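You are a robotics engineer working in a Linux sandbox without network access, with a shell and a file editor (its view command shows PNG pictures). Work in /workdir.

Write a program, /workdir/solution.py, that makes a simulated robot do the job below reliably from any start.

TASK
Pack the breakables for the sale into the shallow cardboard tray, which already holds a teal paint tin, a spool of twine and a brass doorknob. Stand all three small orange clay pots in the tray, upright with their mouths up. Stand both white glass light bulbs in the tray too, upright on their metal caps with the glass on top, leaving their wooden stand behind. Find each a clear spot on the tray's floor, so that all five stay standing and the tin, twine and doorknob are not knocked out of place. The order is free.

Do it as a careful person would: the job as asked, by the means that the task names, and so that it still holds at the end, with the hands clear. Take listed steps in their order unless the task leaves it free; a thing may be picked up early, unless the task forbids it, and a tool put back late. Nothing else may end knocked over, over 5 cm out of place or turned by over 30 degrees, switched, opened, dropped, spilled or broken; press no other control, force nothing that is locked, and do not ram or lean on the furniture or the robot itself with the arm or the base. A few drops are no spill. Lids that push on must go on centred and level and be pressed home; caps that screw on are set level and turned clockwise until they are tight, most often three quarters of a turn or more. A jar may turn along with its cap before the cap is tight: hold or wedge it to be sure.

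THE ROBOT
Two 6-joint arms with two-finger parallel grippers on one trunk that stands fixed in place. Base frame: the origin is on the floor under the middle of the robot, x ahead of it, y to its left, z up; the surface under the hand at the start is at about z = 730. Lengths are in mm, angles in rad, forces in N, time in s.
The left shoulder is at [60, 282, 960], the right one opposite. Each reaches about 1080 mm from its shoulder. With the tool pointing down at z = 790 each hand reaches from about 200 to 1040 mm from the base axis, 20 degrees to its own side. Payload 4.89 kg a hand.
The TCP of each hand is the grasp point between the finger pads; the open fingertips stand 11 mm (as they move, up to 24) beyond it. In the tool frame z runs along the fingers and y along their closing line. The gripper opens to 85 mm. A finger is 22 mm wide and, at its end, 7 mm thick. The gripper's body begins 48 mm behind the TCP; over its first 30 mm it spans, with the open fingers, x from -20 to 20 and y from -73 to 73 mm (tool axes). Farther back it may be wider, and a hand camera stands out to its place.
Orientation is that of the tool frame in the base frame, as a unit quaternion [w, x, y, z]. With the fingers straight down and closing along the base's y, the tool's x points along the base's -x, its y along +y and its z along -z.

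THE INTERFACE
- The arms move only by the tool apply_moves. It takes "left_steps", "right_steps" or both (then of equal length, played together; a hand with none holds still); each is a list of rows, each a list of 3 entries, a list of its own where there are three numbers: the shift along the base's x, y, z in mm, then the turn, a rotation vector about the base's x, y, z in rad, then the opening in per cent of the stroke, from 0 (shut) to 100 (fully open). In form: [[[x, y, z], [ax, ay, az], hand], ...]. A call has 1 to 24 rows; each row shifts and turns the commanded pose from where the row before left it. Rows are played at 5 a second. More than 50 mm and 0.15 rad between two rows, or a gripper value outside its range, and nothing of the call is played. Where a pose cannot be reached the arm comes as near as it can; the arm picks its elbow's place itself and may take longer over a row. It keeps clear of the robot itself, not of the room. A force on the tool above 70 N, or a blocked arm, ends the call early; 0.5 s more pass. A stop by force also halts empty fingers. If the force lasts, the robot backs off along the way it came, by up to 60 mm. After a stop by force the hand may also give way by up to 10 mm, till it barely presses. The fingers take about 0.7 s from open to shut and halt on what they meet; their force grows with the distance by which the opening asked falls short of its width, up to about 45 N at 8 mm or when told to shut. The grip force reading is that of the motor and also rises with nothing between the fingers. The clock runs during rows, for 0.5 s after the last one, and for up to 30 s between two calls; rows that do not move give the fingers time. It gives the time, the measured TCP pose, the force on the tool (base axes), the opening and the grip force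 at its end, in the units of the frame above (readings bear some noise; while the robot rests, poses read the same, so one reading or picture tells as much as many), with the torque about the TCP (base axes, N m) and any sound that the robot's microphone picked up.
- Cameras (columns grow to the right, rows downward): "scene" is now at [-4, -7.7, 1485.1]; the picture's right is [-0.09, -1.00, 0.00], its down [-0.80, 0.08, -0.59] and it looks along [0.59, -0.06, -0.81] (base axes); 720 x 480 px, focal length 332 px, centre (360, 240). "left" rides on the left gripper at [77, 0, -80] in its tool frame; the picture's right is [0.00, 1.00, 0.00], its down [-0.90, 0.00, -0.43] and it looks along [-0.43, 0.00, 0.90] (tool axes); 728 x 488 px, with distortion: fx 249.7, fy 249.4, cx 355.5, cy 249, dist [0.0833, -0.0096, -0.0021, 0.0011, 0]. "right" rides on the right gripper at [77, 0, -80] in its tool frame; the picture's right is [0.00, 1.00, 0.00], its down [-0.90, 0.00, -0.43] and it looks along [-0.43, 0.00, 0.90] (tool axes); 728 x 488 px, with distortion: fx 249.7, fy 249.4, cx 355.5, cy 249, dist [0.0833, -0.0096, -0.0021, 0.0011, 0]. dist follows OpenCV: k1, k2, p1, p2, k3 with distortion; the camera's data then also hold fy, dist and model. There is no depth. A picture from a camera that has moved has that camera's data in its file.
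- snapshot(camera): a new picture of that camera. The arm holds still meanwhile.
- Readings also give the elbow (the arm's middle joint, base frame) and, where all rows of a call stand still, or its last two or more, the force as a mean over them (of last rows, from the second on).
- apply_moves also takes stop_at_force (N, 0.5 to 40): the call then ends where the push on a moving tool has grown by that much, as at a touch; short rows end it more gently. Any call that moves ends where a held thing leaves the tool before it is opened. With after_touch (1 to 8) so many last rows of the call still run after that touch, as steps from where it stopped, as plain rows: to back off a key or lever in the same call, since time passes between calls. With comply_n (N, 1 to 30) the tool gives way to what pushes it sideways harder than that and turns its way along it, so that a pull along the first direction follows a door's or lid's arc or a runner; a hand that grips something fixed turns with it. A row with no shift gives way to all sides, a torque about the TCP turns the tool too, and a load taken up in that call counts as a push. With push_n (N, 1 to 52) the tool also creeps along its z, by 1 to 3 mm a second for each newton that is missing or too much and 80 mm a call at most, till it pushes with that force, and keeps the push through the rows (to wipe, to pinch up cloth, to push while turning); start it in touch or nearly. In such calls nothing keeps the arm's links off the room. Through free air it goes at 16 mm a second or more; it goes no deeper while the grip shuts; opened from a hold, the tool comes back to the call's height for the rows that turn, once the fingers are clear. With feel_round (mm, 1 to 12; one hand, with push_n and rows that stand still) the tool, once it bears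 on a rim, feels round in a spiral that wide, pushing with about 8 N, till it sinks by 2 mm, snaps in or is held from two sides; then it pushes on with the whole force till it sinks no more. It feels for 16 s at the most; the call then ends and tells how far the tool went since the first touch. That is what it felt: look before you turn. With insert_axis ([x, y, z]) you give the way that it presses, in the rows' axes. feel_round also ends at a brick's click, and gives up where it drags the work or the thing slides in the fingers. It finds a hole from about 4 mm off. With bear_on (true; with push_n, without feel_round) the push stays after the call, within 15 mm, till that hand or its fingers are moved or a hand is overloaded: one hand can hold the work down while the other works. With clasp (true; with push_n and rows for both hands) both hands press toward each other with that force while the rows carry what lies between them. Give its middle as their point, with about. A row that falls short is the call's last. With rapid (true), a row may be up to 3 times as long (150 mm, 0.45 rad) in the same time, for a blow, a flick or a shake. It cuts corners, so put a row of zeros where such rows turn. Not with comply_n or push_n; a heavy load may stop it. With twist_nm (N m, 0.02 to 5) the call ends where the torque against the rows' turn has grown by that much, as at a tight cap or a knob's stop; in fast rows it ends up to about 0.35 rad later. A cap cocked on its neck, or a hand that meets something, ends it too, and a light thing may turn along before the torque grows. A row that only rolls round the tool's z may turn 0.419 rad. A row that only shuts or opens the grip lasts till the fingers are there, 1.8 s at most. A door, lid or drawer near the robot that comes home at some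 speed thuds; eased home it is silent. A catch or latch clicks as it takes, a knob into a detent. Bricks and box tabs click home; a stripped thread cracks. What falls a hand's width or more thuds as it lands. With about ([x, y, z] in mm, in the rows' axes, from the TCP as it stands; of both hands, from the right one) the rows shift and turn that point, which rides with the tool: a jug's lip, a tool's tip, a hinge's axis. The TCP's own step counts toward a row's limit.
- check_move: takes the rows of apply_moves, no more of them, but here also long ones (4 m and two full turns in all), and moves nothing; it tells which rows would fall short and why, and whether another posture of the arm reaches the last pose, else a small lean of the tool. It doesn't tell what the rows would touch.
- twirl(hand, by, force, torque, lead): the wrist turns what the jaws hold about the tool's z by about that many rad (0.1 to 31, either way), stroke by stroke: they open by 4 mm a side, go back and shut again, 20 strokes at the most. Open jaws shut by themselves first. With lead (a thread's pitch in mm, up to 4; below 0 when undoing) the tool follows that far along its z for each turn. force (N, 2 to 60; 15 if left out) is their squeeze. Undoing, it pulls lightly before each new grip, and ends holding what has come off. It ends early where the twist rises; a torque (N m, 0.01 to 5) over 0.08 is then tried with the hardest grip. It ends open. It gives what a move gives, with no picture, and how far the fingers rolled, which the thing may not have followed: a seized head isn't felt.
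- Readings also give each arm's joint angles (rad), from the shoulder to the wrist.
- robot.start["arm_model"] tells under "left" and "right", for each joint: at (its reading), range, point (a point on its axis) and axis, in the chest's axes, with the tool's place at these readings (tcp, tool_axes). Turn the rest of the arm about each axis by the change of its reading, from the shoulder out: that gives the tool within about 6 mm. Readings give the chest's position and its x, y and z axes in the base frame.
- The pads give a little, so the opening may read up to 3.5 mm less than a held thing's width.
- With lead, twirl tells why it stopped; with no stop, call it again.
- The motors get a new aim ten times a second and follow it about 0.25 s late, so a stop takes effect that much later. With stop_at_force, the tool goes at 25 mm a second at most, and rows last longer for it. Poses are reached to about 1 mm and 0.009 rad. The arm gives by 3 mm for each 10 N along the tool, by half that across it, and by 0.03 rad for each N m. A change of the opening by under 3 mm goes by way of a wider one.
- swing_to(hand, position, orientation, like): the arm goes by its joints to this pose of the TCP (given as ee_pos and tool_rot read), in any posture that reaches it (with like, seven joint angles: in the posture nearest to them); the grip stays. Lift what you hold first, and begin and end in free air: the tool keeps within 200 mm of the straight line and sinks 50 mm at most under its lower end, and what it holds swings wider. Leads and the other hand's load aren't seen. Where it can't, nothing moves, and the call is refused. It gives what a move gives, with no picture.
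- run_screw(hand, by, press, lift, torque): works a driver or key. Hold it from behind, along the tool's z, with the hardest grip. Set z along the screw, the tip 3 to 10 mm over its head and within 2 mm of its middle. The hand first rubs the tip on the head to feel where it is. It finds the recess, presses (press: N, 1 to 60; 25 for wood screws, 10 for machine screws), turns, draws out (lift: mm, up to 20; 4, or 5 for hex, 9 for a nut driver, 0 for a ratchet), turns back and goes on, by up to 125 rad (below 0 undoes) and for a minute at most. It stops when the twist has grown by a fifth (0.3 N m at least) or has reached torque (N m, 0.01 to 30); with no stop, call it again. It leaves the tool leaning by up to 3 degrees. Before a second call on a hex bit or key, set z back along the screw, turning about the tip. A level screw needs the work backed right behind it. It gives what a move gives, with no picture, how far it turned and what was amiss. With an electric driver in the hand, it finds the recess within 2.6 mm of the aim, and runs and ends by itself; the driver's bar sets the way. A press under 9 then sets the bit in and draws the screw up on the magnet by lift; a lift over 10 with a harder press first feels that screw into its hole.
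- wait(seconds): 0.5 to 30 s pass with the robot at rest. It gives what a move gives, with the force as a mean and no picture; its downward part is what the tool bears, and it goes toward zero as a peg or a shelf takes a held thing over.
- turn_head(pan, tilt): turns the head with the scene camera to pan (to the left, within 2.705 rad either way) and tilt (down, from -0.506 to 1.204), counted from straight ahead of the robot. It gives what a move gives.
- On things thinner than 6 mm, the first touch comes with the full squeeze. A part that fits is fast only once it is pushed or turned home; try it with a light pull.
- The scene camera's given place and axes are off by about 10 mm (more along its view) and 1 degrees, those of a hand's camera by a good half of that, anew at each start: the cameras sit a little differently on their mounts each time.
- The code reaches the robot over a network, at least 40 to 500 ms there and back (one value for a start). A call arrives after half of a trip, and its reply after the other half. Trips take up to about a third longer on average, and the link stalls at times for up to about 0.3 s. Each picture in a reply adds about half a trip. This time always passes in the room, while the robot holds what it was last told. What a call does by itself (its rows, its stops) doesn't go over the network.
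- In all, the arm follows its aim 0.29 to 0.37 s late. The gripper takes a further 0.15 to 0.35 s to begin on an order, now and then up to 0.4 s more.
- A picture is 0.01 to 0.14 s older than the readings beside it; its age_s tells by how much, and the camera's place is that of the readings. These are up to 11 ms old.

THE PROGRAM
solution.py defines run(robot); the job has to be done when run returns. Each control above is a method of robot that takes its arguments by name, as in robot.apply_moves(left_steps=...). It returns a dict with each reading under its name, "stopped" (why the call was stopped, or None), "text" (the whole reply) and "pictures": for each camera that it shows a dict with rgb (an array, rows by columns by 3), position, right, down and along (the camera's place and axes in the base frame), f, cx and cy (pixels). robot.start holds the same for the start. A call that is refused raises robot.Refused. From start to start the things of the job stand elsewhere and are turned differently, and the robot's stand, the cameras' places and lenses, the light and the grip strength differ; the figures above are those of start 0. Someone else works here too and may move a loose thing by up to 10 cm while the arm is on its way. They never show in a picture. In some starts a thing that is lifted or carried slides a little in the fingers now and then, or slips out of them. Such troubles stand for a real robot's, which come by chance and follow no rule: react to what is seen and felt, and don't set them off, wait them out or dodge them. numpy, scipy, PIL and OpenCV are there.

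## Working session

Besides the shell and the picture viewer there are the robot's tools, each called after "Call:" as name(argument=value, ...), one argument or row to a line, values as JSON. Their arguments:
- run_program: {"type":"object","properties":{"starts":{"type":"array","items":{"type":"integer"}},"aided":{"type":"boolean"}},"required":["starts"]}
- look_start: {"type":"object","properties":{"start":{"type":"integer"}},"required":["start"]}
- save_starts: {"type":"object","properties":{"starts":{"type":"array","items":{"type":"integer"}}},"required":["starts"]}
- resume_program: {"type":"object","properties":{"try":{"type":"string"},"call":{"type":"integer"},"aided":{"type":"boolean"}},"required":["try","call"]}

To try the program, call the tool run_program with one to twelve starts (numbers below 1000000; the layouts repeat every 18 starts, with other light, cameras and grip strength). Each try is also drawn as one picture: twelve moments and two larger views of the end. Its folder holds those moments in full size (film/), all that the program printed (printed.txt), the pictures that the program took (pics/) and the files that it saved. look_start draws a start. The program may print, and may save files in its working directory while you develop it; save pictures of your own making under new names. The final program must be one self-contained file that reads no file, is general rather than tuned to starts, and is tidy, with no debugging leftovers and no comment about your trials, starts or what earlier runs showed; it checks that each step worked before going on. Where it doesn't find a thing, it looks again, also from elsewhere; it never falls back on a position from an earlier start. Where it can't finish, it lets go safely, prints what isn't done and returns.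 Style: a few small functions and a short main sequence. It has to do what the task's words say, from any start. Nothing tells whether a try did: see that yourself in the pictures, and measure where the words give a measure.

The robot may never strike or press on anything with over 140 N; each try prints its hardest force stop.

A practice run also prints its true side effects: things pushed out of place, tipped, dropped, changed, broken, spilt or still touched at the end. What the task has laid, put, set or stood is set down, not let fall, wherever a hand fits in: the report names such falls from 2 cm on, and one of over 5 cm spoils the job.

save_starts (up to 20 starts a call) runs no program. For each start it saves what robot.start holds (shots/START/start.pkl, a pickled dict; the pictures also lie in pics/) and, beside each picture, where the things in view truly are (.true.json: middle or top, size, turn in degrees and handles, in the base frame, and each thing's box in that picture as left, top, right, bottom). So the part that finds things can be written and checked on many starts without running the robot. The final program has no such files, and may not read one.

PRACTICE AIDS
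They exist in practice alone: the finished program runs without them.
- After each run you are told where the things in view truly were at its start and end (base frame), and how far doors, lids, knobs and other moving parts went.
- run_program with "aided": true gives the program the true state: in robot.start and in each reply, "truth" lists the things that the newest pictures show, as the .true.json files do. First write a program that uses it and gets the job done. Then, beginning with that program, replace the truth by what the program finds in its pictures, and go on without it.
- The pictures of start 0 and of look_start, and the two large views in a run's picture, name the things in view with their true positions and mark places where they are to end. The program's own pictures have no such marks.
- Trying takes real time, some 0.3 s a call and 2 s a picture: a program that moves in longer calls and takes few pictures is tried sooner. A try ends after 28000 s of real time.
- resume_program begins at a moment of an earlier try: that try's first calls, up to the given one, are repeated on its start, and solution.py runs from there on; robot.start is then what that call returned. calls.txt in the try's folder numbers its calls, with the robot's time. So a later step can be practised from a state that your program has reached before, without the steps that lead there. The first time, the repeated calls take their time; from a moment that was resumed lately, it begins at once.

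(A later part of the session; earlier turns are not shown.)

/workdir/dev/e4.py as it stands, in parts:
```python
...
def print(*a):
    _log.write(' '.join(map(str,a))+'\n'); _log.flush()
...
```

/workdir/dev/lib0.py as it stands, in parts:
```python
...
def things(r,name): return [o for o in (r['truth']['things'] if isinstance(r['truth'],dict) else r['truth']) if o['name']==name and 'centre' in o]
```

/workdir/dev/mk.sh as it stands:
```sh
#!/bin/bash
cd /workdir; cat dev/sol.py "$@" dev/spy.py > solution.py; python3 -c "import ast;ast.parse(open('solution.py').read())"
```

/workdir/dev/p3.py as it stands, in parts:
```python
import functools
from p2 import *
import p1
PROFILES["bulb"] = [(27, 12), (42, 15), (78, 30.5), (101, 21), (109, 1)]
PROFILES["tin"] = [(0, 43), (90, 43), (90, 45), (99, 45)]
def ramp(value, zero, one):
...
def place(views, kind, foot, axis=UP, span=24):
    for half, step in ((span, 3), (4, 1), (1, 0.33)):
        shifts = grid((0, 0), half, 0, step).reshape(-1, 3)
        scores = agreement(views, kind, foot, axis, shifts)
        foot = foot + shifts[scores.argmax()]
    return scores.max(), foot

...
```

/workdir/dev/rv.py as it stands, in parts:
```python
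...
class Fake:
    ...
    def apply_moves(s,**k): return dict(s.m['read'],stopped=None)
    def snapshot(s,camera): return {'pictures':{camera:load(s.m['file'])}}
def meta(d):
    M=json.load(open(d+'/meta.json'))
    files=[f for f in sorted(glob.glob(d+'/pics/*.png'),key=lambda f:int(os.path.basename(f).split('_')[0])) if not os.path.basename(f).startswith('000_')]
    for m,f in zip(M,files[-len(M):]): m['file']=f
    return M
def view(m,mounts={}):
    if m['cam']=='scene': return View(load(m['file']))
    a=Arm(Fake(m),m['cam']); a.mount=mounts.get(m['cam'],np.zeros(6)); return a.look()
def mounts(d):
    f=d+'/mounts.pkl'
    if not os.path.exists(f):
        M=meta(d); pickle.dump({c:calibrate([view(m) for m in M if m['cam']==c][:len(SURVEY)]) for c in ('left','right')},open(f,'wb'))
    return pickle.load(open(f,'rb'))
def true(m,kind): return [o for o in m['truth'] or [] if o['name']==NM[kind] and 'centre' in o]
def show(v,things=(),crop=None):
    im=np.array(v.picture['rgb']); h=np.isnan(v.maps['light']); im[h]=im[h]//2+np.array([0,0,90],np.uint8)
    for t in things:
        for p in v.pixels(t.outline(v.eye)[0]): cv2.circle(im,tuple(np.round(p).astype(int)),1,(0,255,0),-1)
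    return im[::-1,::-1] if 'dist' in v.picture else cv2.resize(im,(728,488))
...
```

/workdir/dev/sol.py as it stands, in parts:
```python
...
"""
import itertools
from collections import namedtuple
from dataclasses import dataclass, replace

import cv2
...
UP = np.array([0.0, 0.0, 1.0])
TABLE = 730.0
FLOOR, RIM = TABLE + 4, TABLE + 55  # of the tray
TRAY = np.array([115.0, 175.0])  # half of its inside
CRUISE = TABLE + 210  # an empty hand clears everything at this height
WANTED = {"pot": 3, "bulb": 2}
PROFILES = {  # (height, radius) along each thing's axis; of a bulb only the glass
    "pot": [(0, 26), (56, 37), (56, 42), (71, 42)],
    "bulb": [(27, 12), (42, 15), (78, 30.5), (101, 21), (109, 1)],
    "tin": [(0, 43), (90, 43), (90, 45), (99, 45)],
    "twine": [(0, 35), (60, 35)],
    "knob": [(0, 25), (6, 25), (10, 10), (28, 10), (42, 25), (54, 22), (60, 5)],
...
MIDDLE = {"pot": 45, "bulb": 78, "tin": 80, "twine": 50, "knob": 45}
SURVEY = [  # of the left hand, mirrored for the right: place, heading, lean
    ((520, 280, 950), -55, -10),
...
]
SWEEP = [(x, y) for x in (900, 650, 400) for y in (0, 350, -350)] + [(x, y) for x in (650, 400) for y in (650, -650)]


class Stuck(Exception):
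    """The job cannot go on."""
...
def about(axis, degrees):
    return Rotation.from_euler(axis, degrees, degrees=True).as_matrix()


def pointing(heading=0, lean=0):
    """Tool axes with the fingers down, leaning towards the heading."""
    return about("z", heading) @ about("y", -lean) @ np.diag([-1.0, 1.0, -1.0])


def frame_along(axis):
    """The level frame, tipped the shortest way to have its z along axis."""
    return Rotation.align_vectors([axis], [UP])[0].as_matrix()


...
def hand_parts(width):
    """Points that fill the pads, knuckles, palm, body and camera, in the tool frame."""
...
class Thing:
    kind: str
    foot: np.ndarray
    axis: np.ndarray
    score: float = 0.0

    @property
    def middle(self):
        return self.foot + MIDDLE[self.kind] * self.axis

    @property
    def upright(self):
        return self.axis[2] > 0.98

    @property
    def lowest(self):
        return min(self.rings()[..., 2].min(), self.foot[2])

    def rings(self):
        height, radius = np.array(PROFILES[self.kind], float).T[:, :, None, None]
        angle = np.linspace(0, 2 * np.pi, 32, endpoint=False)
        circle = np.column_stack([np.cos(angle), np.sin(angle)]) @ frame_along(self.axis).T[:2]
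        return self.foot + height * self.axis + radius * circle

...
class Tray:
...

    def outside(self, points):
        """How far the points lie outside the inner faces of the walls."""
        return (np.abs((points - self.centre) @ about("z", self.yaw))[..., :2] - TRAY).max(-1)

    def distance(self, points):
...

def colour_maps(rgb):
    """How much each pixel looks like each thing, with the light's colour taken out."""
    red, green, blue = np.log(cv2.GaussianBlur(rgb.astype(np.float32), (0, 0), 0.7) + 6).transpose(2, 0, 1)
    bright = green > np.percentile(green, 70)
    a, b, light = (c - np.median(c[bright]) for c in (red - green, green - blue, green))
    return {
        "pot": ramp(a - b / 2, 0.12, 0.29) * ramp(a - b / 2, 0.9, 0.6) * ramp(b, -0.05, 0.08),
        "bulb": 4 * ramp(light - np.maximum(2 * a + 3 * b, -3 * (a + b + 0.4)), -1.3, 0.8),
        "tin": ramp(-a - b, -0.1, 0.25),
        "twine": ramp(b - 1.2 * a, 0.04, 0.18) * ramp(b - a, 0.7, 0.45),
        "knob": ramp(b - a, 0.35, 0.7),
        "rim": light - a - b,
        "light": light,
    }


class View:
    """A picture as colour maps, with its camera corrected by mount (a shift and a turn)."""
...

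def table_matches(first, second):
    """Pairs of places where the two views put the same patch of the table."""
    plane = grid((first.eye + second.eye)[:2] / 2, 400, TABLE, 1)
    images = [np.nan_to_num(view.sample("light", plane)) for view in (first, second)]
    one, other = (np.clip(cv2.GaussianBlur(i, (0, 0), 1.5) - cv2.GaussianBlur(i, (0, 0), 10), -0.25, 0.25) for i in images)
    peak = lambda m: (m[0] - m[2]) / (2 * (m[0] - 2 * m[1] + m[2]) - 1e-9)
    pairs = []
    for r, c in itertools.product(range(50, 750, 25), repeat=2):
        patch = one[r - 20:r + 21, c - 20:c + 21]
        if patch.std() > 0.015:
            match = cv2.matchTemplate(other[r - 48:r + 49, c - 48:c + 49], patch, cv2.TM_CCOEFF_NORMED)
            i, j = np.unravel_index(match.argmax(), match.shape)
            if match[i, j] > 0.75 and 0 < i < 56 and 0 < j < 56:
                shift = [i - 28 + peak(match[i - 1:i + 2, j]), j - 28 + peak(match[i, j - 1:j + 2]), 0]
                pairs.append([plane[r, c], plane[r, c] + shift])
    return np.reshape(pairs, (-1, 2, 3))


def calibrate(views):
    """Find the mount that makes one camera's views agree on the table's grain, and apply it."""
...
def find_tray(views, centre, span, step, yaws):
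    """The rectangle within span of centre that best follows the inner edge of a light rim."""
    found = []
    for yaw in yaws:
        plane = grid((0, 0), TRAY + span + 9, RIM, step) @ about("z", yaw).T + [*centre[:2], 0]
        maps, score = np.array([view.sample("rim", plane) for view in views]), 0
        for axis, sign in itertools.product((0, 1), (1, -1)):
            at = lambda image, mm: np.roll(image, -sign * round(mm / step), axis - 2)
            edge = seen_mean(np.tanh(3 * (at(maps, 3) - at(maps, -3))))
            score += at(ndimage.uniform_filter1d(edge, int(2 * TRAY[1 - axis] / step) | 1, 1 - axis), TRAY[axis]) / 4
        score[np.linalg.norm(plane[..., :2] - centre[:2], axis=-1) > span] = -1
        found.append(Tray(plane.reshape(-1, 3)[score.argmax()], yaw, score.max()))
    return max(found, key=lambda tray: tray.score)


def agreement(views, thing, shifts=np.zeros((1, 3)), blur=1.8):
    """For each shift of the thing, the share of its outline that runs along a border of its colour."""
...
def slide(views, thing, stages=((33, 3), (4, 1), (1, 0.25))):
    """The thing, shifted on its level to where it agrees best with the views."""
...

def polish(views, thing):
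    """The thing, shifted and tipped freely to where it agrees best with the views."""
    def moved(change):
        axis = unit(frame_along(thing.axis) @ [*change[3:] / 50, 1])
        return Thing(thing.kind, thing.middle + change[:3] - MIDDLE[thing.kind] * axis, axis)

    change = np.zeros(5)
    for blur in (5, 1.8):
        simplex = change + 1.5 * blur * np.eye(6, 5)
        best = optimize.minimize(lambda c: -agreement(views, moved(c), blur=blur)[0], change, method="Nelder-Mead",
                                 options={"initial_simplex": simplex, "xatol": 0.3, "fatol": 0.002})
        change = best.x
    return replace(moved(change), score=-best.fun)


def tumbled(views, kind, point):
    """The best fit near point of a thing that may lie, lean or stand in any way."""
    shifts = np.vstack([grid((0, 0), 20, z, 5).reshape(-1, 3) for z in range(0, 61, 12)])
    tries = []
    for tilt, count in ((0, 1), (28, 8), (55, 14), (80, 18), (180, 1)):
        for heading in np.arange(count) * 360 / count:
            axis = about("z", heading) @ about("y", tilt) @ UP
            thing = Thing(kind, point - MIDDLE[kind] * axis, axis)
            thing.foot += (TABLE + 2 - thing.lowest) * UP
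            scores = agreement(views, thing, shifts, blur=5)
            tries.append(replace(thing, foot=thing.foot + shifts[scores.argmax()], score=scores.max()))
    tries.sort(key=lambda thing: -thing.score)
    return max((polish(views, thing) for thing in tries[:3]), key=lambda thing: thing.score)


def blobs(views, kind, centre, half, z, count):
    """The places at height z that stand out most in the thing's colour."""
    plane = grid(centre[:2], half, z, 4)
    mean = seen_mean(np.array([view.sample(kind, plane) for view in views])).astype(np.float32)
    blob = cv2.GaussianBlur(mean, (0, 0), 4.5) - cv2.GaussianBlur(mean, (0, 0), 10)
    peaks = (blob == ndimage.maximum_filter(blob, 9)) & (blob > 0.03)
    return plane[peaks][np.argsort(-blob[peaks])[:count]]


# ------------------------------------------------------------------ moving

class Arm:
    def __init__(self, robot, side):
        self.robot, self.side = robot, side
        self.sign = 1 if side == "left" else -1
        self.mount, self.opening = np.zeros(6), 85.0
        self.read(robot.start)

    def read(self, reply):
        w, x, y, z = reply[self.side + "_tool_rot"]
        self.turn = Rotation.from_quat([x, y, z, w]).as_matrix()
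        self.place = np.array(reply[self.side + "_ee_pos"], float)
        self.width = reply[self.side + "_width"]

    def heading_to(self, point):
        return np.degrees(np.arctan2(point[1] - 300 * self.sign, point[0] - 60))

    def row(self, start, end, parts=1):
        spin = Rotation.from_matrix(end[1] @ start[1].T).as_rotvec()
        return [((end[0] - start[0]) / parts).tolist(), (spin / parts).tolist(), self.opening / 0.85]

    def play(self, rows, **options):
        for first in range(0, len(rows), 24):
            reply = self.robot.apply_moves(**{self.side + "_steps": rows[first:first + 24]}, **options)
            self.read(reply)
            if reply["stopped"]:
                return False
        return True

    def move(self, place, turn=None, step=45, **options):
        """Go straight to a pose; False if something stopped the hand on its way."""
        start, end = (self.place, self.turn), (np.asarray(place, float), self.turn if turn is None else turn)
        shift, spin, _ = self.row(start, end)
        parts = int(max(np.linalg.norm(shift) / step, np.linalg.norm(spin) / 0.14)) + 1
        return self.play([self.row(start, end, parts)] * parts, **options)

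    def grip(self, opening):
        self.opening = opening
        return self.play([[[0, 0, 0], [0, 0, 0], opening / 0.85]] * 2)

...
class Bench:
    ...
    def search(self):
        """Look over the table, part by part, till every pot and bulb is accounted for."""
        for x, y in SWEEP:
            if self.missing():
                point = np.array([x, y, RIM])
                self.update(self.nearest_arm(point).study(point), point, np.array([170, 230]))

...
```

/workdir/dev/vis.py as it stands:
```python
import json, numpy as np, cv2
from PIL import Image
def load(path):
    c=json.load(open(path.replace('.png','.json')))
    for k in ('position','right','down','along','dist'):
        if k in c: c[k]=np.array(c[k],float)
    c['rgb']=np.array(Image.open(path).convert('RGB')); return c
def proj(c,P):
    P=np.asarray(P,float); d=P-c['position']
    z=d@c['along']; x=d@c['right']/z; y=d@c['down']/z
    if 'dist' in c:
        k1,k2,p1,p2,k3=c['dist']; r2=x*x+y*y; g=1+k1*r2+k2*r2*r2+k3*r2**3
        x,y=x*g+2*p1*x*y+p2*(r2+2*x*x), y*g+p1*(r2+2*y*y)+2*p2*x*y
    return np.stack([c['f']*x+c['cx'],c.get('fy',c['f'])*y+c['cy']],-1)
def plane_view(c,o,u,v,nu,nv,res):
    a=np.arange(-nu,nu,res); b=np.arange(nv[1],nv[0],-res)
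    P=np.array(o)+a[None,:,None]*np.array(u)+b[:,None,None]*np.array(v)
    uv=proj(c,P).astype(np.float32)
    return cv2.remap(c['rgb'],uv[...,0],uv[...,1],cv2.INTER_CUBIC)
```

View /workdir/v.png

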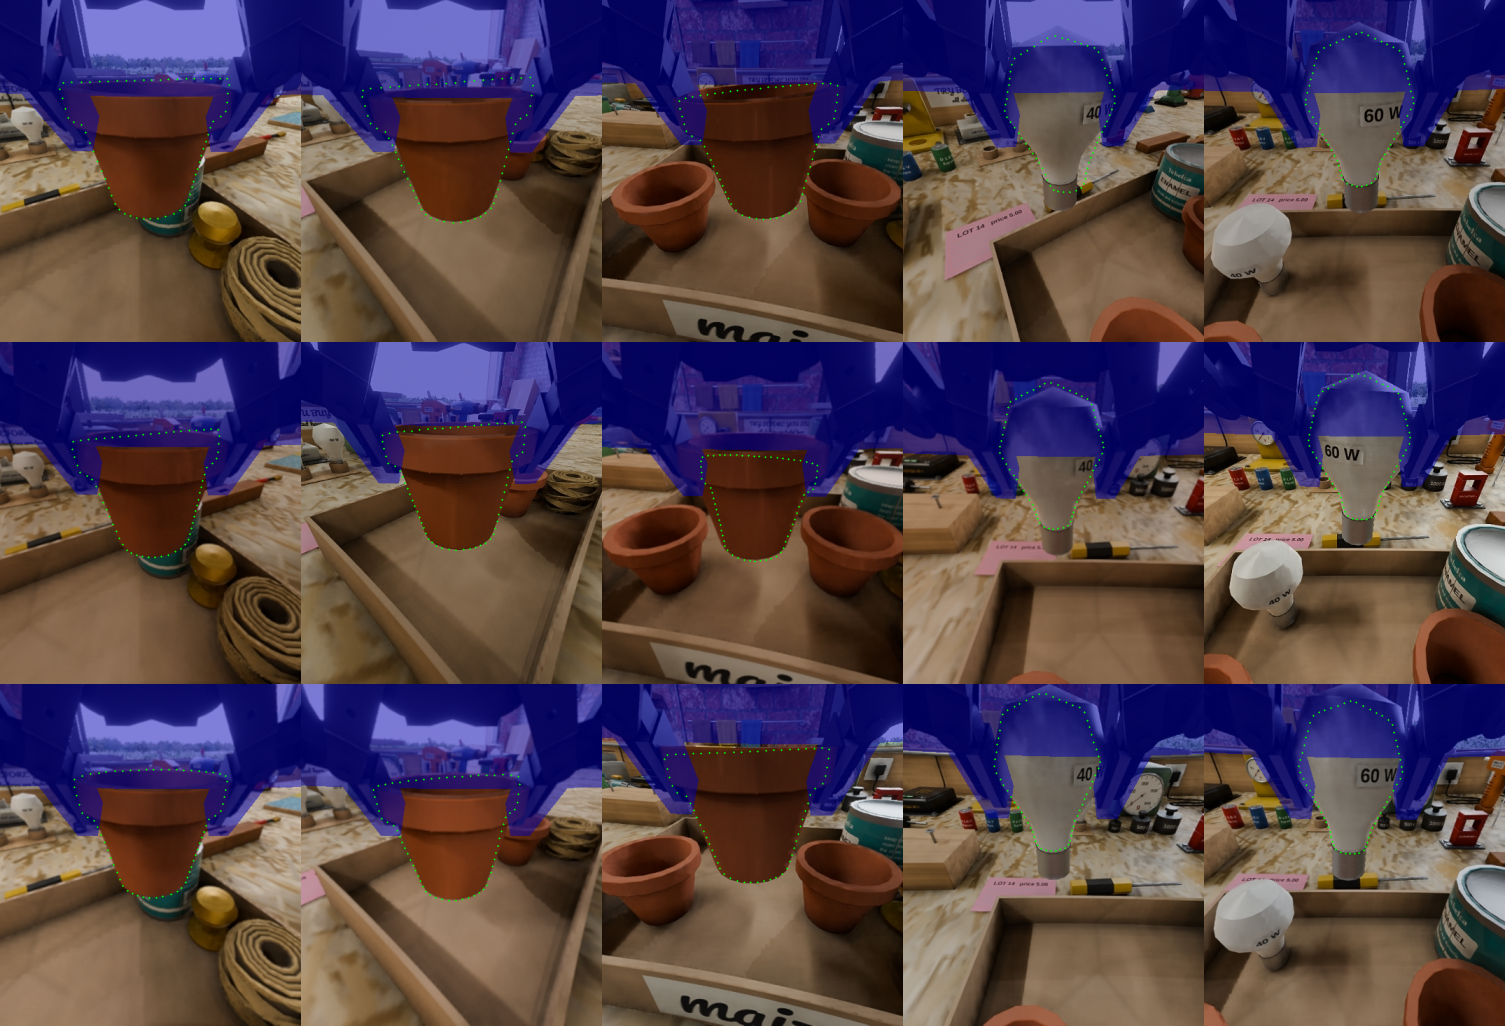

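```bash
cd /workdir; cat > dev/t_lvl.py <<'E'
from rv import *
import re
hs=[]
for d in sorted(glob.glob('/workdir/runs/01[12]_*')):
    L=open(d+'/log.txt').read().split('\n')
    for a,b in zip(L,L[1:]):
        if b.startswith('down'):
            p=np.array(eval(re.search(r'(?:left|right) (\[.*?\])',a)[1])); tr=eval(a.split('|')[-1]); t=min(tr,key=lambda t:np.linalg.norm(np.array(t[1])-p))
            hs.append(t[1][2]-(769 if 'pot' in t[0] else 784))
    M=meta(d); mo=mounts(d); V=[view(m,mo) for m in M[9:11]]
    out=[]
    for o in true(M[10],'bulb'):
        out.append([round(float(slide(V,Thing('bulb',np.array([*o['centre'][:2],z]),UP)).score),2) for z in (722,730,738,746)])
    print(d[-11:],out)
print('height at release',np.unique(hs,return_counts=True))
E
cd dev; python3 t_lvl.py
```

```text
011_start21 [[0.56, 0.75, 0.97, 0.85], [0.41, 0.65, 0.91, 0.84]]
011_start22 [[0.5, 0.71, 0.95, 0.81], [0.41, 0.7, 0.95, 0.83]]
011_start23 [[0.57, 0.75, 0.96, 0.91], [0.48, 0.62, 0.9, 0.88]]
011_start24 [[0.62, 0.77, 0.93, 0.87], [0.51, 0.7, 0.88, 0.86]]
011_start25 [[0.52, 0.7, 0.96, 0.88], [0.4, 0.63, 0.9, 0.84]]
011_start26 [[0.55, 0.75, 0.98, 0.93], [0.51, 0.63, 0.89, 0.78]]
011_start27 [[0.6, 0.77, 0.96, 0.93], [0.49, 0.64, 0.89, 0.87]]
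011_start28 [[0.57, 0.78, 0.96, 0.71], [0.49, 0.69, 0.89, 0.77]]
011_start29 [[0.56, 0.75, 0.93, 0.88], [0.51, 0.71, 0.92, 0.86]]
011_start30 [[0.51, 0.7, 0.95, 0.83], [0.43, 0.66, 0.93, 0.8]]
011_start31 [[0.52, 0.75, 0.98, 0.77], [0.45, 0.65, 0.95, 0.79]]
011_start32 [[0.66, 0.83, 0.96, 0.93], [0.55, 0.76, 0.89, 0.87]]
012_start26 [[0.55, 0.74, 0.98, 0.94], [0.51, 0.63, 0.89, 0.82]]
012_start30 [[0.49, 0.71, 0.94, 0.78], [0.42, 0.67, 0.92, 0.77]]
012_start32 [[0.68, 0.85, 0.96, 0.9], [0.54, 0.78, 0.9, 0.86]]
height at release (array([0., 1., 2.]), array([ 9, 55,  5]))
```

```bash
cd /workdir; cp dev/sol.py dev/sol_v1.py; python3 - <<'E'
s=open('dev/sol.py').read()
head=s[:s.index('# ------------------------------------------------------------------ moving')]
head=head.replace('''import itertools
from collections import namedtuple
from dataclasses import dataclass, replace
''','''import functools
import itertools
from collections import namedtuple
from dataclasses import dataclass, replace
''')
head=head.replace('''WANTED = {"pot": 3, "bulb": 2}
''','''WANTED = {"pot": 3, "bulb": 2}
RESIDENTS = ("tin", "knob", "twine")  # what the tray already holds
''')
head=head.replace('''SURVEY = [''','''LEVELS = {"pot": [TABLE], "bulb": [TABLE, TABLE + 8]}  # outside the tray: the table, the bulbs' stand
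SURE = {"pot": 0.6, "bulb": 0.7}  # share of an outline that must be seen to believe in the thing
SURVEY = [''')
head=head.replace('''SWEEP = [(x, y) for x in (900, 650, 400) for y in (0, 350, -350)] + [(x, y) for x in (650, 400) for y in (650, -650)]
''','''SWEEP = [np.array([x, y, RIM]) for y in (0, 350, -350, 650, -650) for x in (900, 650, 400)]
''')
head=head.replace('''def frame_along(axis):''','''def angle_between(turn, other):
    return np.degrees(Rotation.from_matrix(turn @ other.T).magnitude())


def frame_along(axis):''')
head=head.replace('''    def outside(self, points):
        """How far the points lie outside the inner faces of the walls."""
        return (np.abs((points - self.centre) @ about("z", self.yaw))[..., :2] - TRAY).max(-1)
''','''    def local(self, points):
        return ((points - self.centre) @ about("z", self.yaw))[..., :2]

    def outside(self, points):
        """How far the points lie outside the inner faces of the walls."""
        return (np.abs(self.local(points)) - TRAY).max(-1)
''')
head=head.replace('''    @property
    def lowest(self):
        return min(self.rings()[..., 2].min(), self.foot[2])

''','')
head=head.replace("thing.foot += (TABLE + 2 - thing.lowest) * UP","thing.foot += (TABLE - min(thing.rings()[..., 2].min(), thing.foot[2])) * UP")
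head=head.replace('''def polish(views, thing):''','''def standing(views, kind, point, levels):
    """The best fit near point of a thing that stands upright on one of the levels."""
    return best(slide(views, Thing(kind, np.array([*point[:2], z]), UP)) for z in levels)


def polish(views, thing):''')
head=head.replace('''def table_matches(''','''def best(fits):
    return max(fits, key=lambda fit: fit.score)


def table_matches(''')
head=head.replace("return max(found, key=lambda tray: tray.score)","return best(found)")
head=head.replace("return max((polish(views, thing) for thing in tries[:3]), key=lambda thing: thing.score)","return best(polish(views, thing) for thing in tries[:3])")
head=head.replace('''        best = optimize.minimize(lambda c: -agreement(views, moved(c), blur=blur)[0], change, method="Nelder-Mead",
                                 options={"initial_simplex": simplex, "xatol": 0.3, "fatol": 0.002})
        change = best.x
    return replace(moved(change), score=-best.fun)''','''        result = optimize.minimize(lambda c: -agreement(views, moved(c), blur=blur)[0], change, method="Nelder-Mead",
                                   options={"initial_simplex": simplex, "xatol": 0.3, "fatol": 0.002})
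        change = result.x
    return replace(moved(change), score=-result.fun)''')
tail='''# ------------------------------------------------------------------ moving

class Arm:
    def __init__(self, robot, side):
        self.robot, self.side = robot, side
        self.sign = 1 if side == "left" else -1
        self.base = np.array([60, 380 * self.sign])
        self.mount, self.opening, self.stopped = np.zeros(6), 85.0, None
        self.read(robot.start)

    def read(self, reply):
        w, x, y, z = reply[self.side + "_tool_rot"]
        self.turn = Rotation.from_quat([x, y, z, w]).as_matrix()
        self.place = np.array(reply[self.side + "_ee_pos"], float)
        self.width = reply[self.side + "_width"]

    def bearing(self, point):
        """The heading and the distance of a point, as seen from the arm's base."""
        x, y = point[:2] - self.base
        return np.degrees(np.arctan2(y, x)), np.hypot(x, y)

    def row(self, start, end, parts=1):
        spin = Rotation.from_matrix(end[1] @ start[1].T).as_rotvec()
        return [((end[0] - start[0]) / parts).tolist(), (spin / parts).tolist(), self.opening / 0.85]

    def play(self, rows, **options):
        for first in range(0, len(rows), 24):
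            reply = self.robot.apply_moves(**{self.side + "_steps": rows[first:first + 24]}, **options)
            self.read(reply)
            self.stopped = reply["stopped"]
            if self.stopped:
                break

    def move(self, place, turn=None, step=45, **options):
        """Go straight to a pose; False if the hand was stopped or fell short."""
        start, end = (self.place, self.turn), (np.asarray(place, float), self.turn if turn is None else turn)
        shift, spin, _ = self.row(start, end)
        parts = int(max(np.linalg.norm(shift) / step, np.linalg.norm(spin) / 0.14)) + 1
        self.play([self.row(start, end, parts)] * parts, **options)
        return not self.stopped and np.linalg.norm(self.place - end[0]) < 8 and angle_between(self.turn, end[1]) < 4

    def grip(self, opening):
        """Set the opening, and give the fingers time to get there."""
        self.opening = opening
        self.play([[[0, 0, 0], [0, 0, 0], opening / 0.85]] * 2)

    def reaches(self, poses):
        poses = [(self.place, self.turn), *poses]
        rows = [self.row(*pair) for pair in zip(poses, poses[1:])]
        try:
            return "every row is in reach" in self.robot.check_move(**{self.side + "_steps": rows})["text"]
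        except self.robot.Refused:
            return False

    def rise(self, z=CRUISE):
        return self.place[2] > z - 5 or self.move([*self.place[:2], z])

    def travel(self, place, turn):
        """Take the empty hand to a pose above everything, or as near to it as the arm can."""
        self.rise()
        self.move(place, turn)
        if self.stopped:
            raise Stuck(f"the {self.side} arm was stopped on its way")

    def park(self):
        self.travel([480, 480 * self.sign, 1020], pointing())

    def look(self):
        """A view from the hand, once it has come to rest, with the fingers masked out."""
        self.grip(self.opening)
        picture = self.robot.snapshot(camera=self.side)["pictures"][self.side]
        parts = [(part - part.mean(0)) * 1.25 + part.mean(0) for part in hand_parts(self.width)[:4]]
        return View(picture, self.mount, [self.place + part @ self.turn.T for part in parts])

    def study(self, point):
        """Two views of a point from above, from either side of it."""
        heading, distance = self.bearing(point)
        slant = np.clip((distance - 660) / 5.5, 0, 45)
        heading, views = heading if slant else 0, []
        turn = pointing(heading, slant - 10)
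        eye = point - 350 * pointing(heading, slant)[:, 2]
        self.opening = 85
        for side in (80 * self.sign, -80 * self.sign):
            self.travel(eye + turn @ [-77, side, 80], turn)
            views.append(self.look())
        return views


# ------------------------------------------------------------------ knowing

class Bench:
    """The two arms, and what is known of the tray and the things."""

    def __init__(self, robot):
        self.robot = robot
        self.arms = [Arm(robot, "left"), Arm(robot, "right")]
        self.busy, self.tray, self.things = None, None, []
        self.homes = {}  # where in the tray its residents first stood
        self.placed = []  # where in the tray something was set down
        self.touched = set()  # the kinds that may no longer stand upright
        self.failed = []  # poses of the hand that did not work

    def use(self, arm):
        """Make room for an arm by parking the other."""
        if self.busy not in (None, arm):
            self.busy.park()
        self.busy = arm
        return arm

    def study(self, point):
        arm = self.busy if self.busy and abs(point[1]) < 150 else self.arms[int(point[1] < 0)]
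        return self.use(arm).study(point)

    def in_tray(self, thing):
        return self.tray.outside(thing.middle) < 0

    def packed(self, thing):
        """Whether it stands upright in the tray where it was set down, rather than where it fell."""
        set_down = any(np.linalg.norm(self.tray.local(thing.foot) - spot) < 25 for spot in self.placed)
        return thing.kind in WANTED and thing.upright and self.in_tray(thing) and set_down

    def missing(self, kind):
        return WANTED[kind] - sum(thing.kind == kind for thing in self.things)

    def free(self, point):
        return all(thing.distance(point) > 10 for thing in self.things)

    def note(self, thing):
        if thing.score > SURE[thing.kind] and self.missing(thing.kind) and self.free(thing.middle):
            self.things.append(thing)

    def update(self, views, centre, half):
        """Replace what is known of the pots and bulbs in an area by what the views show."""
        for kind in WANTED:
            old = [t for t in self.things if t.kind == kind and (abs(t.middle - centre)[:2] < half).all()]
            self.things = [thing for thing in self.things if thing not in old]
            points = [t.middle for t in old] + list(blobs(views, kind, centre, half, TABLE + MIDDLE[kind], 12))
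            fits = [standing(views, kind, p, [FLOOR] if self.tray.outside(p) < 0 else LEVELS[kind]) for p in points]
            for thing in sorted(fits, key=lambda fit: -fit.score):
                self.note(thing)
            for point in points[:len(old) + 5]:
                if kind in self.touched and self.missing(kind) and self.free(point):
                    self.note(tumbled(views, kind, point))

    def view_tray(self):
        """Find the tray where it was last seen, or else elsewhere, and return the views of it."""
        for point in [self.tray.centre, *SWEEP]:
            views = self.study(point)
            rough = find_tray(views, point, 200, 3, range(-45, 46, 3))
            tray = find_tray(views, rough.centre, 6, 1, rough.yaw + np.arange(-2, 2.1, 0.5))
            if tray.score > 0.45:
                self.tray = tray
                return views
        raise Stuck("the tray was not found")

    def inspect(self):
        """Look into the tray from above, and note all that is in it."""
        views = self.view_tray()
        self.things = [thing for thing in self.things if thing.kind in WANTED]
        for kind in RESIDENTS:
            points = blobs(views, kind, self.tray.centre, TRAY, FLOOR + MIDDLE[kind], 4)
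            if not len(points):
                raise Stuck(f"the {kind} was not found in the tray")
            self.things.append(best(standing(views, kind, point, [FLOOR]) for point in points))
            self.homes.setdefault(kind, self.tray.local(self.things[-1].foot))
        self.update(views, self.tray.centre, np.array([150, 220]))

    def search(self, points=SWEEP):
        """Look over the table, part by part, till every pot and bulb is accounted for."""
        for point in points:
            if any(map(self.missing, WANTED)):
                self.update(self.study(point), point, np.array([190, 230]))

    def survey(self):
        """Calibrate the hand cameras, and take a first look for the tray and the breakables."""
        views = []
        for arm in self.arms:
            for (x, y, z), heading, lean in SURVEY:
                arm.travel([x, y * arm.sign, z], pointing(heading * arm.sign, lean))
                views.append(arm.look())
            arm.mount = calibrate(views[-len(SURVEY):])
        scene = View(self.robot.snapshot(camera="scene")["pictures"]["scene"])
        self.tray = find_tray([scene], np.array([550, 0]), 300, 3, range(-45, 46, 3))
        self.update(views, np.array([700, 0, TABLE]), np.array([450, 700]))


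# ----------------------------------------------------------------- planning

# A grasp in the frame of the upright thing, with the openings to come with, to ask for, and to exceed when holding.
Grasp = namedtuple("Grasp", "point turn wide shut held cost")
GRASPS = {
    "pot": [Grasp((0, 0, 58), pointing(0, lean), 85, 62, 68, abs(lean) / 5 - 6) for lean in (30, -30, 48, -48)]
    + [Grasp((0, 34.5 * side, 65), about("x", -10 * side) @ pointing(), 26, 0, 2, 14) for side in (1, -1)],
    "bulb": [Grasp((0, 0, 73), pointing(0, lean), 73, 49, 53, cost) for lean, cost in ((32, 0), (42, 8), (-42, 12))],
}


@dataclass(eq=False)
class Hold:
    """A pose of the hand in which it has a thing in a given grasp."""
    thing: Thing
    grasp: Grasp
    place: np.ndarray
    turn: np.ndarray
    cost: float = 0.0

    @property
    def near(self):
        return self.place - (60 if self.thing.kind == "pot" else 75) * self.turn[:, 2]

    def route(self):
        """The poses on the way down to the thing and up with it, or the other way round."""
        above = lambda point: np.array([*point[:2], CRUISE])
        return [(point, self.turn) for point in (above(self.near), self.near, self.place, above(self.place))]


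def lay_out(tray, things, count):
    """Spots for count more things that leave the widest gaps all round."""
    taken = np.array([tray.local(thing.middle) for thing in things])
    radii = np.array([max(radius for _, radius in PROFILES[thing.kind]) for thing in things])
    first, second = np.triu_indices(count, 1)

    def gaps(flat):
        spots = flat.reshape(-1, 2)
        return np.concatenate([
            (TRAY - 38 - spots).ravel(), (TRAY - 38 + spots).ravel(),
            (np.linalg.norm(spots[:, None] - taken, axis=-1) - radii - 42).ravel(),
            np.linalg.norm(spots[first] - spots[second], axis=-1) - 84])

    rule = {"type": "ineq", "fun": lambda v: gaps(v[1:]) - v[0]}
    starts = np.random.default_rng(0).uniform(-TRAY + 40, TRAY - 40, (30, count, 2))
    tries = [optimize.minimize(lambda v: -v[0], np.r_[0, s.ravel()], constraints=rule).x[1:] for s in starts]
    widest = max(tries, key=lambda flat: gaps(flat).min())
    return [tray.centre + about("z", tray.yaw) @ [x, y, FLOOR - RIM] for x, y in widest.reshape(-1, 2)]


def clear_spots(bench, thing):
    """The spots left for the thing, nearest first. Bulbs get the far ones, where the hand leans over the pots."""
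    settled = [t for t in bench.things if t.kind in RESIDENTS or bench.packed(t)]
    pots, bulbs = (count - sum(t.kind == kind for t in settled) for kind, count in WANTED.items())
    spots = sorted(lay_out(bench.tray, settled, pots + bulbs), key=lambda spot: spot[0])
    return sorted(spots[:pots] if thing.kind == "pot" else spots[pots:], key=lambda s: np.linalg.norm(s - thing.foot))


def holds(bench, arm, thing, grasp, itself):
    """The best ways round the thing's axis to have it in this grasp: with room for the hand, and easy on the arm."""
    hand = np.vstack(hand_parts(grasp.wide))
    others = [t for t in bench.things if t is not itself and np.linalg.norm(t.middle - thing.middle) < 250]
    heading, distance = arm.bearing(thing.foot)
    easiest = pointing(heading, 30 if distance > 480 else -30)
    found = []
    for spin in range(0, 360, 10):
        frame = frame_along(thing.axis) @ about("z", spin)
        hold = Hold(thing, grasp, thing.foot + frame @ grasp.point, frame @ grasp.turn)
        points = np.vstack([hold.place + hand @ hold.turn.T, (hold.place + hold.near) / 2 + hand @ hold.turn.T])
        room = min(points[:, 2].min() - TABLE, *(t.distance(points).min() for t in [bench.tray, *others]))
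        twist = angle_between(hold.turn, easiest)
        failures = sum(np.linalg.norm(f.place - hold.place) < 30 and angle_between(f.turn, hold.turn) < 35
                       for f in bench.failed)
        if room > -3 and twist < 120:
            found.append(replace(hold, cost=twist / 15 - min(room, 10) + 8 * failures))
    return sorted(found, key=lambda hold: hold.cost)[:10]


def plan(bench, thing):
    """An arm, and its holds for taking the thing and for standing it on a clear spot."""
    for spot in clear_spots(bench, thing):
        for arm in sorted(bench.arms, key=lambda arm: -arm.sign * (thing.foot[1] + spot[1] / 2)):
            pairs = [pair for grasp in GRASPS[thing.kind] for pair in itertools.product(
                holds(bench, arm, thing, grasp, thing), holds(bench, arm, Thing(thing.kind, spot, UP), grasp, thing))]
            pairs.sort(key=lambda pair: pair[0].grasp.cost + pair[0].cost + pair[1].cost)
            in_reach = functools.cache(lambda hold: bench.use(arm).reaches(hold.route()))
            for take, put in itertools.islice((pair for pair in pairs if all(map(in_reach, pair))), 20):
                if arm.reaches(take.route() + put.route()[::-1]):
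                    return arm, take, put
    raise Stuck(f"no way was found to take the {thing.kind} to a clear spot")


# ------------------------------------------------------------------ handling

def holding(arm, grasp):
    return arm.opening == grasp.shut and arm.width > grasp.held


def pick(arm, take):
    """Come close, check that the thing is still there, and close the fingers on it."""
    arm.opening = take.grasp.wide
    arm.travel(*take.route()[0])
    if not arm.move(take.near, take.turn, step=5, stop_at_force=8):
        return False
    seen = slide([arm.look()], take.thing, ((14, 2), (2, 0.5)))
    shift = seen.foot - take.thing.foot
    if seen.score < 0.4 or np.linalg.norm(shift) > 11:
        return False
    if np.linalg.norm(take.near + shift - arm.place) > 3:
        arm.move(take.near + shift, take.turn)
    if arm.move(take.place + shift, take.turn, step=5, stop_at_force=4):
        arm.grip(take.grasp.shut)
    return holding(arm, take.grasp)


def carry(bench, arm, to):
    """Lift the held thing clear of all on its way, and bring it over its place."""
    way = np.linspace(arm.place, to.place, 30)[:, :2]
    passed = [t for t in bench.things if np.linalg.norm(way - t.middle[:2], axis=1).min() < 110]
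    z = max([TABLE + 65] + [t.rings()[..., 2].max() for t in passed]) + 30 + to.grasp.point[2]
    return (arm.move(arm.place + 30 * UP, step=10) and arm.rise(z)
            and arm.move([*to.place[:2], z], to.turn) and holding(arm, to.grasp))


def lower(arm, place, turn):
    """Lower the held thing till it touches, slowly over the last stretch."""
    if arm.move(place + 10 * UP, turn, step=5, stop_at_force=3):
        arm.move(place - 20 * UP, turn, step=2, stop_at_force=2)


def set_down(arm, put):
    """Lower the held thing; True if it then stands on its spot.

    An early touch means that it has slid down in the fingers or has met something: a look tells which.
    """
    arm.grip(arm.opening)
    lower(arm, put.place, put.turn)
    early = arm.place[2] - put.place[2]
    if not holding(arm, put.grasp) or early > 35:
        return False
    return early < 10 or slide([arm.look()], put.thing, ((8, 1),)).score > 0.3


def let_go(arm, grasp):
    arm.grip(grasp.wide)
    arm.move(arm.place - 55 * arm.turn[:, 2], step=15)
    arm.rise()


def pack(bench, thing):
    """Take one thing to a clear spot; if that goes wrong, put it back or find it again."""
    arm, take, put = plan(bench, thing)
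    bench.things.remove(thing)
    bench.touched.add(thing.kind)
    taken = pick(arm, take)
    done = taken and carry(bench, arm, put) and set_down(arm, put)
    if done:
        bench.placed.append(bench.tray.local(put.thing.foot))
    elif holding(arm, take.grasp):
        bench.failed.append(put)
        carry(bench, arm, take)
        lower(arm, np.array([*arm.place[:2], take.place[2]]), arm.turn)
    elif not taken:
        bench.failed.append(take)
    last_place = np.array([*(arm.place if taken else thing.middle)[:2], RIM])
    let_go(arm, take.grasp)
    if not done:
        bench.search([last_place])


def next_thing(bench):
    """Whatever fell into the tray comes first, then the pots, then the bulbs, which tip most easily."""
    loose = [thing for thing in bench.things if thing.kind in WANTED and not bench.packed(thing)]
    order = lambda t: (not bench.in_tray(t), t.kind != "pot", t.foot[1] if t.kind == "pot" else -t.foot[1])
    return min(loose, key=order, default=None)


def report(bench):
    for kind, count in WANTED.items():
        packed = sum(thing.kind == kind and bench.packed(thing) for thing in bench.things)
        print("Done:" if packed == count else "Not done:", f"{packed} of {count} {kind}s are seen standing in the tray.")
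    for thing in bench.things:
        if thing.kind in RESIDENTS and np.linalg.norm(bench.tray.local(thing.foot) - bench.homes[thing.kind]) > 30:
            print(f"The {thing.kind} is out of place.")


def run(robot):
    bench = Bench(robot)
    try:
        bench.survey()
        bench.inspect()
        for _ in range(ATTEMPTS):
            bench.search()
            thing = next_thing(bench)
            if thing is None:
                break
            pack(bench, thing)
            bench.inspect()
        bench.busy.park()
    except (Stuck, robot.Refused) as reason:
        print("Stopped:", reason)
        for arm in bench.arms:
            arm.rise()
    report(bench)
'''
head=head.replace('''RESIDENTS = (''','''ATTEMPTS = 16  # at taking a thing to the tray, in all
RESIDENTS = (''')
open('dev/sol.py','w').write(head+tail)
E
cat > dev/spy.py <<'E'


# ---- development wrapper
import json as _json, time as _time
np.set_printoptions(precision=2, suppress=True, linewidth=250)
def LOG(*a):
    with open('log.txt', 'a') as f: print(*a, file=f)
def _t(t): return '%s %.2f %s%s' % (t.kind, t.score, t.foot.round(), '' if t.axis[2] == 1 else ' tilt %.0f %s' % (np.degrees(np.arccos(t.axis[2])), t.axis))
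def _h(h): return '%s zyx %s c%.1f' % (h.place.round(), Rotation.from_matrix(h.turn @ pointing().T).as_euler("ZYX", True).round(), h.cost)
def _wrap(owner, name, after):
    get = owner.__getitem__ if isinstance(owner, dict) else lambda n: getattr(owner, n)
    f = get(name)
    def g(*a, **k):
        r = f(*a, **k); after(r, *a, **k); return r
    owner.__setitem__(name, g) if isinstance(owner, dict) else setattr(owner, name, g)
_G = globals()
_wrap(Bench, 'update', lambda r, b, v, c, h: LOG('know', c[:2].round(), '|', '; '.join(_t(t) for t in b.things)))
_wrap(Bench, 'view_tray', lambda r, b: LOG('tray', b.tray.centre, b.tray.yaw, '%.2f' % b.tray.score))
_wrap(_G, 'tumbled', lambda r, v, k, p: LOG('tumbled at', p.round(), _t(r)))
_wrap(_G, 'plan', lambda r, b, t: LOG('plan', r[0].side, t.kind, r[1].grasp.point, 'gc', r[1].grasp.cost, _h(r[1]), '->', _h(r[2])))
_wrap(_G, 'slide', lambda r, v, t, st=None: LOG('confirm' if len(st) == 2 else 'seat', '%.2f' % r.score, r.foot - t.foot) if st else None)
_wrap(_G, 'pick', lambda r, a, t: None if r else LOG('failed pick', a.place, a.width))
_wrap(_G, 'carry', lambda r, b, a, t: None if r else LOG('failed carry', a.place, a.width))
_wrap(_G, 'set_down', lambda r, a, p: LOG('down', r, a.place - p.place, a.width))
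class Spy:
    def __init__(s, r): s.r = r; s.start = r.start; s.Refused = r.Refused; s.meta = []; s.last = dict(r.start); s.n = 0
    def __getattr__(s, name):
        def call(**k):
            r = getattr(s.r, name)(**k); s.n += 1
            if name == 'snapshot':
                c = k['camera']
                s.meta.append(dict(cam=c, n=s.n, truth=r.get('truth'), read={a: b for a, b in s.last.items() if a.startswith(c) and 'steps' not in a}))
                _json.dump(s.meta, open('meta.json', 'w')); LOG('  #%d snap' % s.n, c)
            elif name == 'check_move':
                if 'every row is in reach' not in r['text']: LOG('  #%d check' % s.n, r['text'][:200].replace('\n', ' '))
            else:
                s.last = r; c = 'left' if 'left_steps' in k else 'right'
                tr = [(o['name'][-4:], o['centre'], o['tilt']) for o in r.get('truth') or [] if o['name'] in ('clay pot', 'light bulb') and 'centre' in o]
                LOG('  #%d t%.1f' % (s.n, r['time']), c, r[c + '_ee_pos'], 'w', r[c + '_width'], 'F', r[c + '_contact_force'], 'g', r[c + '_gripper_force'], 'STOP ' + r['stopped'][:90] if r['stopped'] else '', r.get('sound', '') or '', '|', tr if tr else '')
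            return r
        return call
_run = run
def run(robot):
    t = _time.process_time()
    _run(Spy(robot))
    print('cpu %.0f' % (_time.process_time() - t))
E
cat > dev/l.sh <<'E'
#!/bin/bash
# short log: plans, confirms, downs, failures; runs of failed checks are counted
awk '/ check /{n++; next} /^  #/ && !/held thing/{next} /^tray/{next} /^know/{k=$0; if (f) print; f=0; next} {if(n) print "  (" n " checks failed)"; n=0; if ($1=="failed"||$2=="False") f=1; print} END{print k}' $1/log.txt | sed 's/STOP.*//; s/  */ /g; s/\. / /g; s/\.\]/]/g' | cut -c1-${2:-260}
E
dev/mk.sh; python3 -m pyflakes dev/sol.py 2>&1 | head; python3 -c "import sys; print(sys.version)"; wc -l dev/sol.py; awk 'length>120' dev/sol.py
```

```text
python3.13: No module named pyflakes
3.13.15 (main, Aug  5 2026, 12:25:43) [GCC 15.3.0]
721 dev/sol.py
    one, other = (np.clip(cv2.GaussianBlur(i, (0, 0), 1.5) - cv2.GaussianBlur(i, (0, 0), 10), -0.25, 0.25) for i in images)
        print("Done:" if packed == count else "Not done:", f"{packed} of {count} {kind}s are seen standing in the tray.")
```

```bash
cd /workdir; python3 - <<'E'
s=open('dev/sol.py').read()
s=s.replace('''    arm.grip(arm.opening)
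    lower(arm, put.place, put.turn)''','''    lower(arm, put.place, put.turn)''')
s=s.replace('''    one, other = (np.clip(cv2.GaussianBlur(i, (0, 0), 1.5) - cv2.GaussianBlur(i, (0, 0), 10), -0.25, 0.25) for i in images)
''','''    one, other = (np.clip(band_pass(image, 1.5, 10), -0.25, 0.25) for image in images)
''')
s=s.replace('''    blob = cv2.GaussianBlur(mean, (0, 0), 4.5) - cv2.GaussianBlur(mean, (0, 0), 10)
''','''    blob = band_pass(mean, 4.5, 10)
''')
s=s.replace('''def colour_maps(''','''def band_pass(image, fine, coarse):
    return cv2.GaussianBlur(image, (0, 0), fine) - cv2.GaussianBlur(image, (0, 0), coarse)


def colour_maps(''')
s=s.replace('''f"{packed} of {count} {kind}s are seen standing in the tray.")''','''f"{packed} of {count} {kind}s seen standing in the tray.")''')
open('dev/sol.py','w').write(s)
E
dev/mk.sh
```

```text
(no output)
```

Call:
run_program(
  starts=[30,25],
  aided=true,
)

```text
start 30: the program ran to its end; ended at 276 s after 177 calls; force stops 0; side effects: none; picture: runs/013_start30/film.png
truly, at the start (base frame, mm): clay pot middle [367.0, -411.0, 765.0], turned -64.0 degrees; cob tray top [475.0, -100.0, 734.0], turned -90.0 degrees; clay pot middle [365.0, 273.0, 765.0], turned -77.0 degrees; clay pot middle [591.0, 468.0, 765.0], turned 66.0 degrees; light bulb middle [900.0, 20.0, 788.0], turned -90.0 degrees; light bulb middle [900.0, -60.0, 788.0], turned -90.0 degrees; enamel tin middle [543.0, -225.0, 783.0], turned 180.0 degrees; twine spool middle [400.0, -235.0, 764.0], turned 180.0 degrees; brass doorknob middle [467.0, -240.0, 764.0], turned 180.0 degrees; right screw middle [720.0, 225.0, 806.0], slid to 0.0 (shut 0.0, open 24.0); left screw middle [720.0, 335.0, 806.0], slid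 to 0.0 (shut 0.0, open 24.0); cob tray middle [475.0, -100.0, 757.0], turned -90.0 degrees; screw block middle [720.0, 280.0, 760.0], turned -90.0 degrees; long screwdriver middle [659.0, -111.0, 742.0], turned -85.0 degrees; sale ticket middle [650.0, 70.0, 731.0], turned -92.0 degrees; chair leg middle [625.0, -440.0, 750.0], turned -90.0 degrees
truly, at the end (base frame, mm): clay pot middle [464.0, -161.0, 769.0], turned 36.0 degrees; cob tray top [475.0, -100.0, 734.0], turned -90.0 degrees; clay pot middle [436.0, 19.0, 769.0], turned -124.0 degrees; clay pot middle [414.0, -78.0, 769.0], turned 10.0 degrees; light bulb middle [537.0, 8.0, 784.0], turned -90.0 degrees; light bulb middle [537.0, -83.0, 784.0], turned -84.0 degrees; enamel tin middle [543.0, -225.0, 783.0], turned 180.0 degrees; twine spool middle [400.0, -235.0, 764.0], turned 180.0 degrees; brass doorknob middle [467.0, -240.0, 764.0], turned 180.0 degrees; chair leg middle [625.0, -440.0, 750.0], turned -90.0 degrees; cash box key middle [674.0, 660.0, 838.0], turned 180.0 degrees; sold stamp middle [640.0, 570.0, 769.0], turned -100.0 degrees; cash box lock middle [674.0, 660.0, 820.0], turned to 0.0 degrees (shut 0.0, open 90.0); left screw middle [720.0, 335.0, 806.0], slid to 0.0 (shut 0.0, open 24.0); chair rail middle [710.0, -441.0, 742.0], turned 176.0 degrees; earth strap middle [670.0, -650.0, 737.0], turned -95.0 degrees
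truly, parts that move: right screw slides from 0 (shut) to 24 (open) mm: 0 at the start, 0 to 0 on the way, 0 at the end; left screw slides from 0 (shut) to 24 (open) mm: 0 at the start, 0 to 0 on the way, 0 at the end; cash box lock turns from 0 (shut) to 90 (open) degrees: 0 at the start, 0 to 0 on the way, 0 at the end; spring scale pan slides from 0 (shut) to 24 (open) mm: 0.1 at the start, 0.1 to 0.1 on the way, 0.1 at the end; cell tester probe slides from 0 (shut) to 22 (open) mm: -0 at the start, -0 to -0 on the way, -0 at the end; bulb tester test key slides from 0 (shut) to 4 (open) mm: -0 at the start, -0 to -0 on the way, -0 at the end
Done: 3 of 3 pots seen standing in the tray.
Done: 2 of 2 bulbs seen standing in the tray.
cpu 15

start 25: the program ran to its end; ended at 251 s after 154 calls; force stops 0; side effects: none; picture: runs/013_start25/film.png
truly, at the start (base frame, mm): clay pot middle [363.0, -564.0, 765.0], turned 92.0 degrees; cob tray top [475.0, -50.0, 734.0], turned -90.0 degrees; clay pot middle [376.0, 358.0, 765.0], turned 146.0 degrees; clay pot middle [543.0, 231.0, 765.0], turned 118.0 degrees; light bulb middle [900.0, 70.0, 788.0], turned -90.0 degrees; light bulb middle [900.0, -10.0, 788.0], turned -90.0 degrees; enamel tin middle [543.0, -175.0, 783.0], turned 180.0 degrees; twine spool middle [400.0, -185.0, 764.0], turned -180.0 degrees; brass doorknob middle [467.0, -190.0, 764.0], turned -180.0 degrees; right screw middle [720.0, 275.0, 806.0], slid to 0.0 (shut 0.0, open 24.0); left screw middle [720.0, 385.0, 806.0], slid to 0.0 (shut 0.0, open 24.0); screw block middle [720.0, 330.0, 760.0], turned -90.0 degrees; sale ticket middle [650.0, 120.0, 731.0], turned -92.0 degrees; torch battery middle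 [896.0, 235.0, 760.0], turned -115.0 degrees; torch battery middle [894.0, 300.0, 760.0], turned -84.0 degrees; torch battery middle [897.0, 170.0, 760.0], turned -61.0 degrees
truly, at the end (base frame, mm): clay pot middle [467.0, -109.0, 769.0], turned -149.0 degrees; cob tray top [475.0, -50.0, 734.0], turned -90.0 degrees; clay pot middle [416.0, -24.0, 769.0], turned 107.0 degrees; clay pot middle [442.0, 69.0, 769.0], turned 88.0 degrees; light bulb middle [538.0, 53.0, 784.0], turned -86.0 degrees; light bulb middle [539.0, -34.0, 784.0], turned -80.0 degrees; enamel tin middle [543.0, -175.0, 783.0], turned 180.0 degrees; twine spool middle [400.0, -185.0, 764.0], turned 180.0 degrees; brass doorknob middle [467.0, -190.0, 764.0], turned 180.0 degrees; chair leg middle [625.0, -390.0, 750.0], turned -90.0 degrees; left screw middle [720.0, 385.0, 806.0], slid to 0.0 (shut 0.0, open 24.0); sold stamp middle [640.0, 620.0, 769.0], turned -100.0 degrees; cash box key middle [674.0, 710.0, 838.0], turned 180.0 degrees; cash box lock middle [674.0, 710.0, 820.0], turned to 0.0 degrees (shut 0.0, open 90.0); earth strap middle [670.0, -600.0, 737.0], turned -95.0 degrees; chair rail middle [710.0, -391.0, 742.0], turned 176.0 degrees
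truly, parts that move: right screw slides from 0 (shut) to 24 (open) mm: 0 at the start, 0 to 0 on the way, 0 at the end; left screw slides from 0 (shut) to 24 (open) mm: 0 at the start, 0 to 0 on the way, 0 at the end; cash box lock turns from 0 (shut) to 90 (open) degrees: 0 at the start, 0 to 0 on the way, 0 at the end; spring scale pan slides from 0 (shut) to 24 (open) mm: 0.1 at the start, 0.1 to 0.1 on the way, 0.1 at the end; cell tester probe slides from 0 (shut) to 22 (open) mm: -0 at the start, -0 to -0 on the way, -0 at the end; bulb tester test key slides from 0 (shut) to 4 (open) mm: -0 at the start, -0 to -0 on the way, -0 at the end
Done: 3 of 3 pots seen standing in the tray.
Done: 2 of 2 bulbs seen standing in the tray.
cpu 13
```

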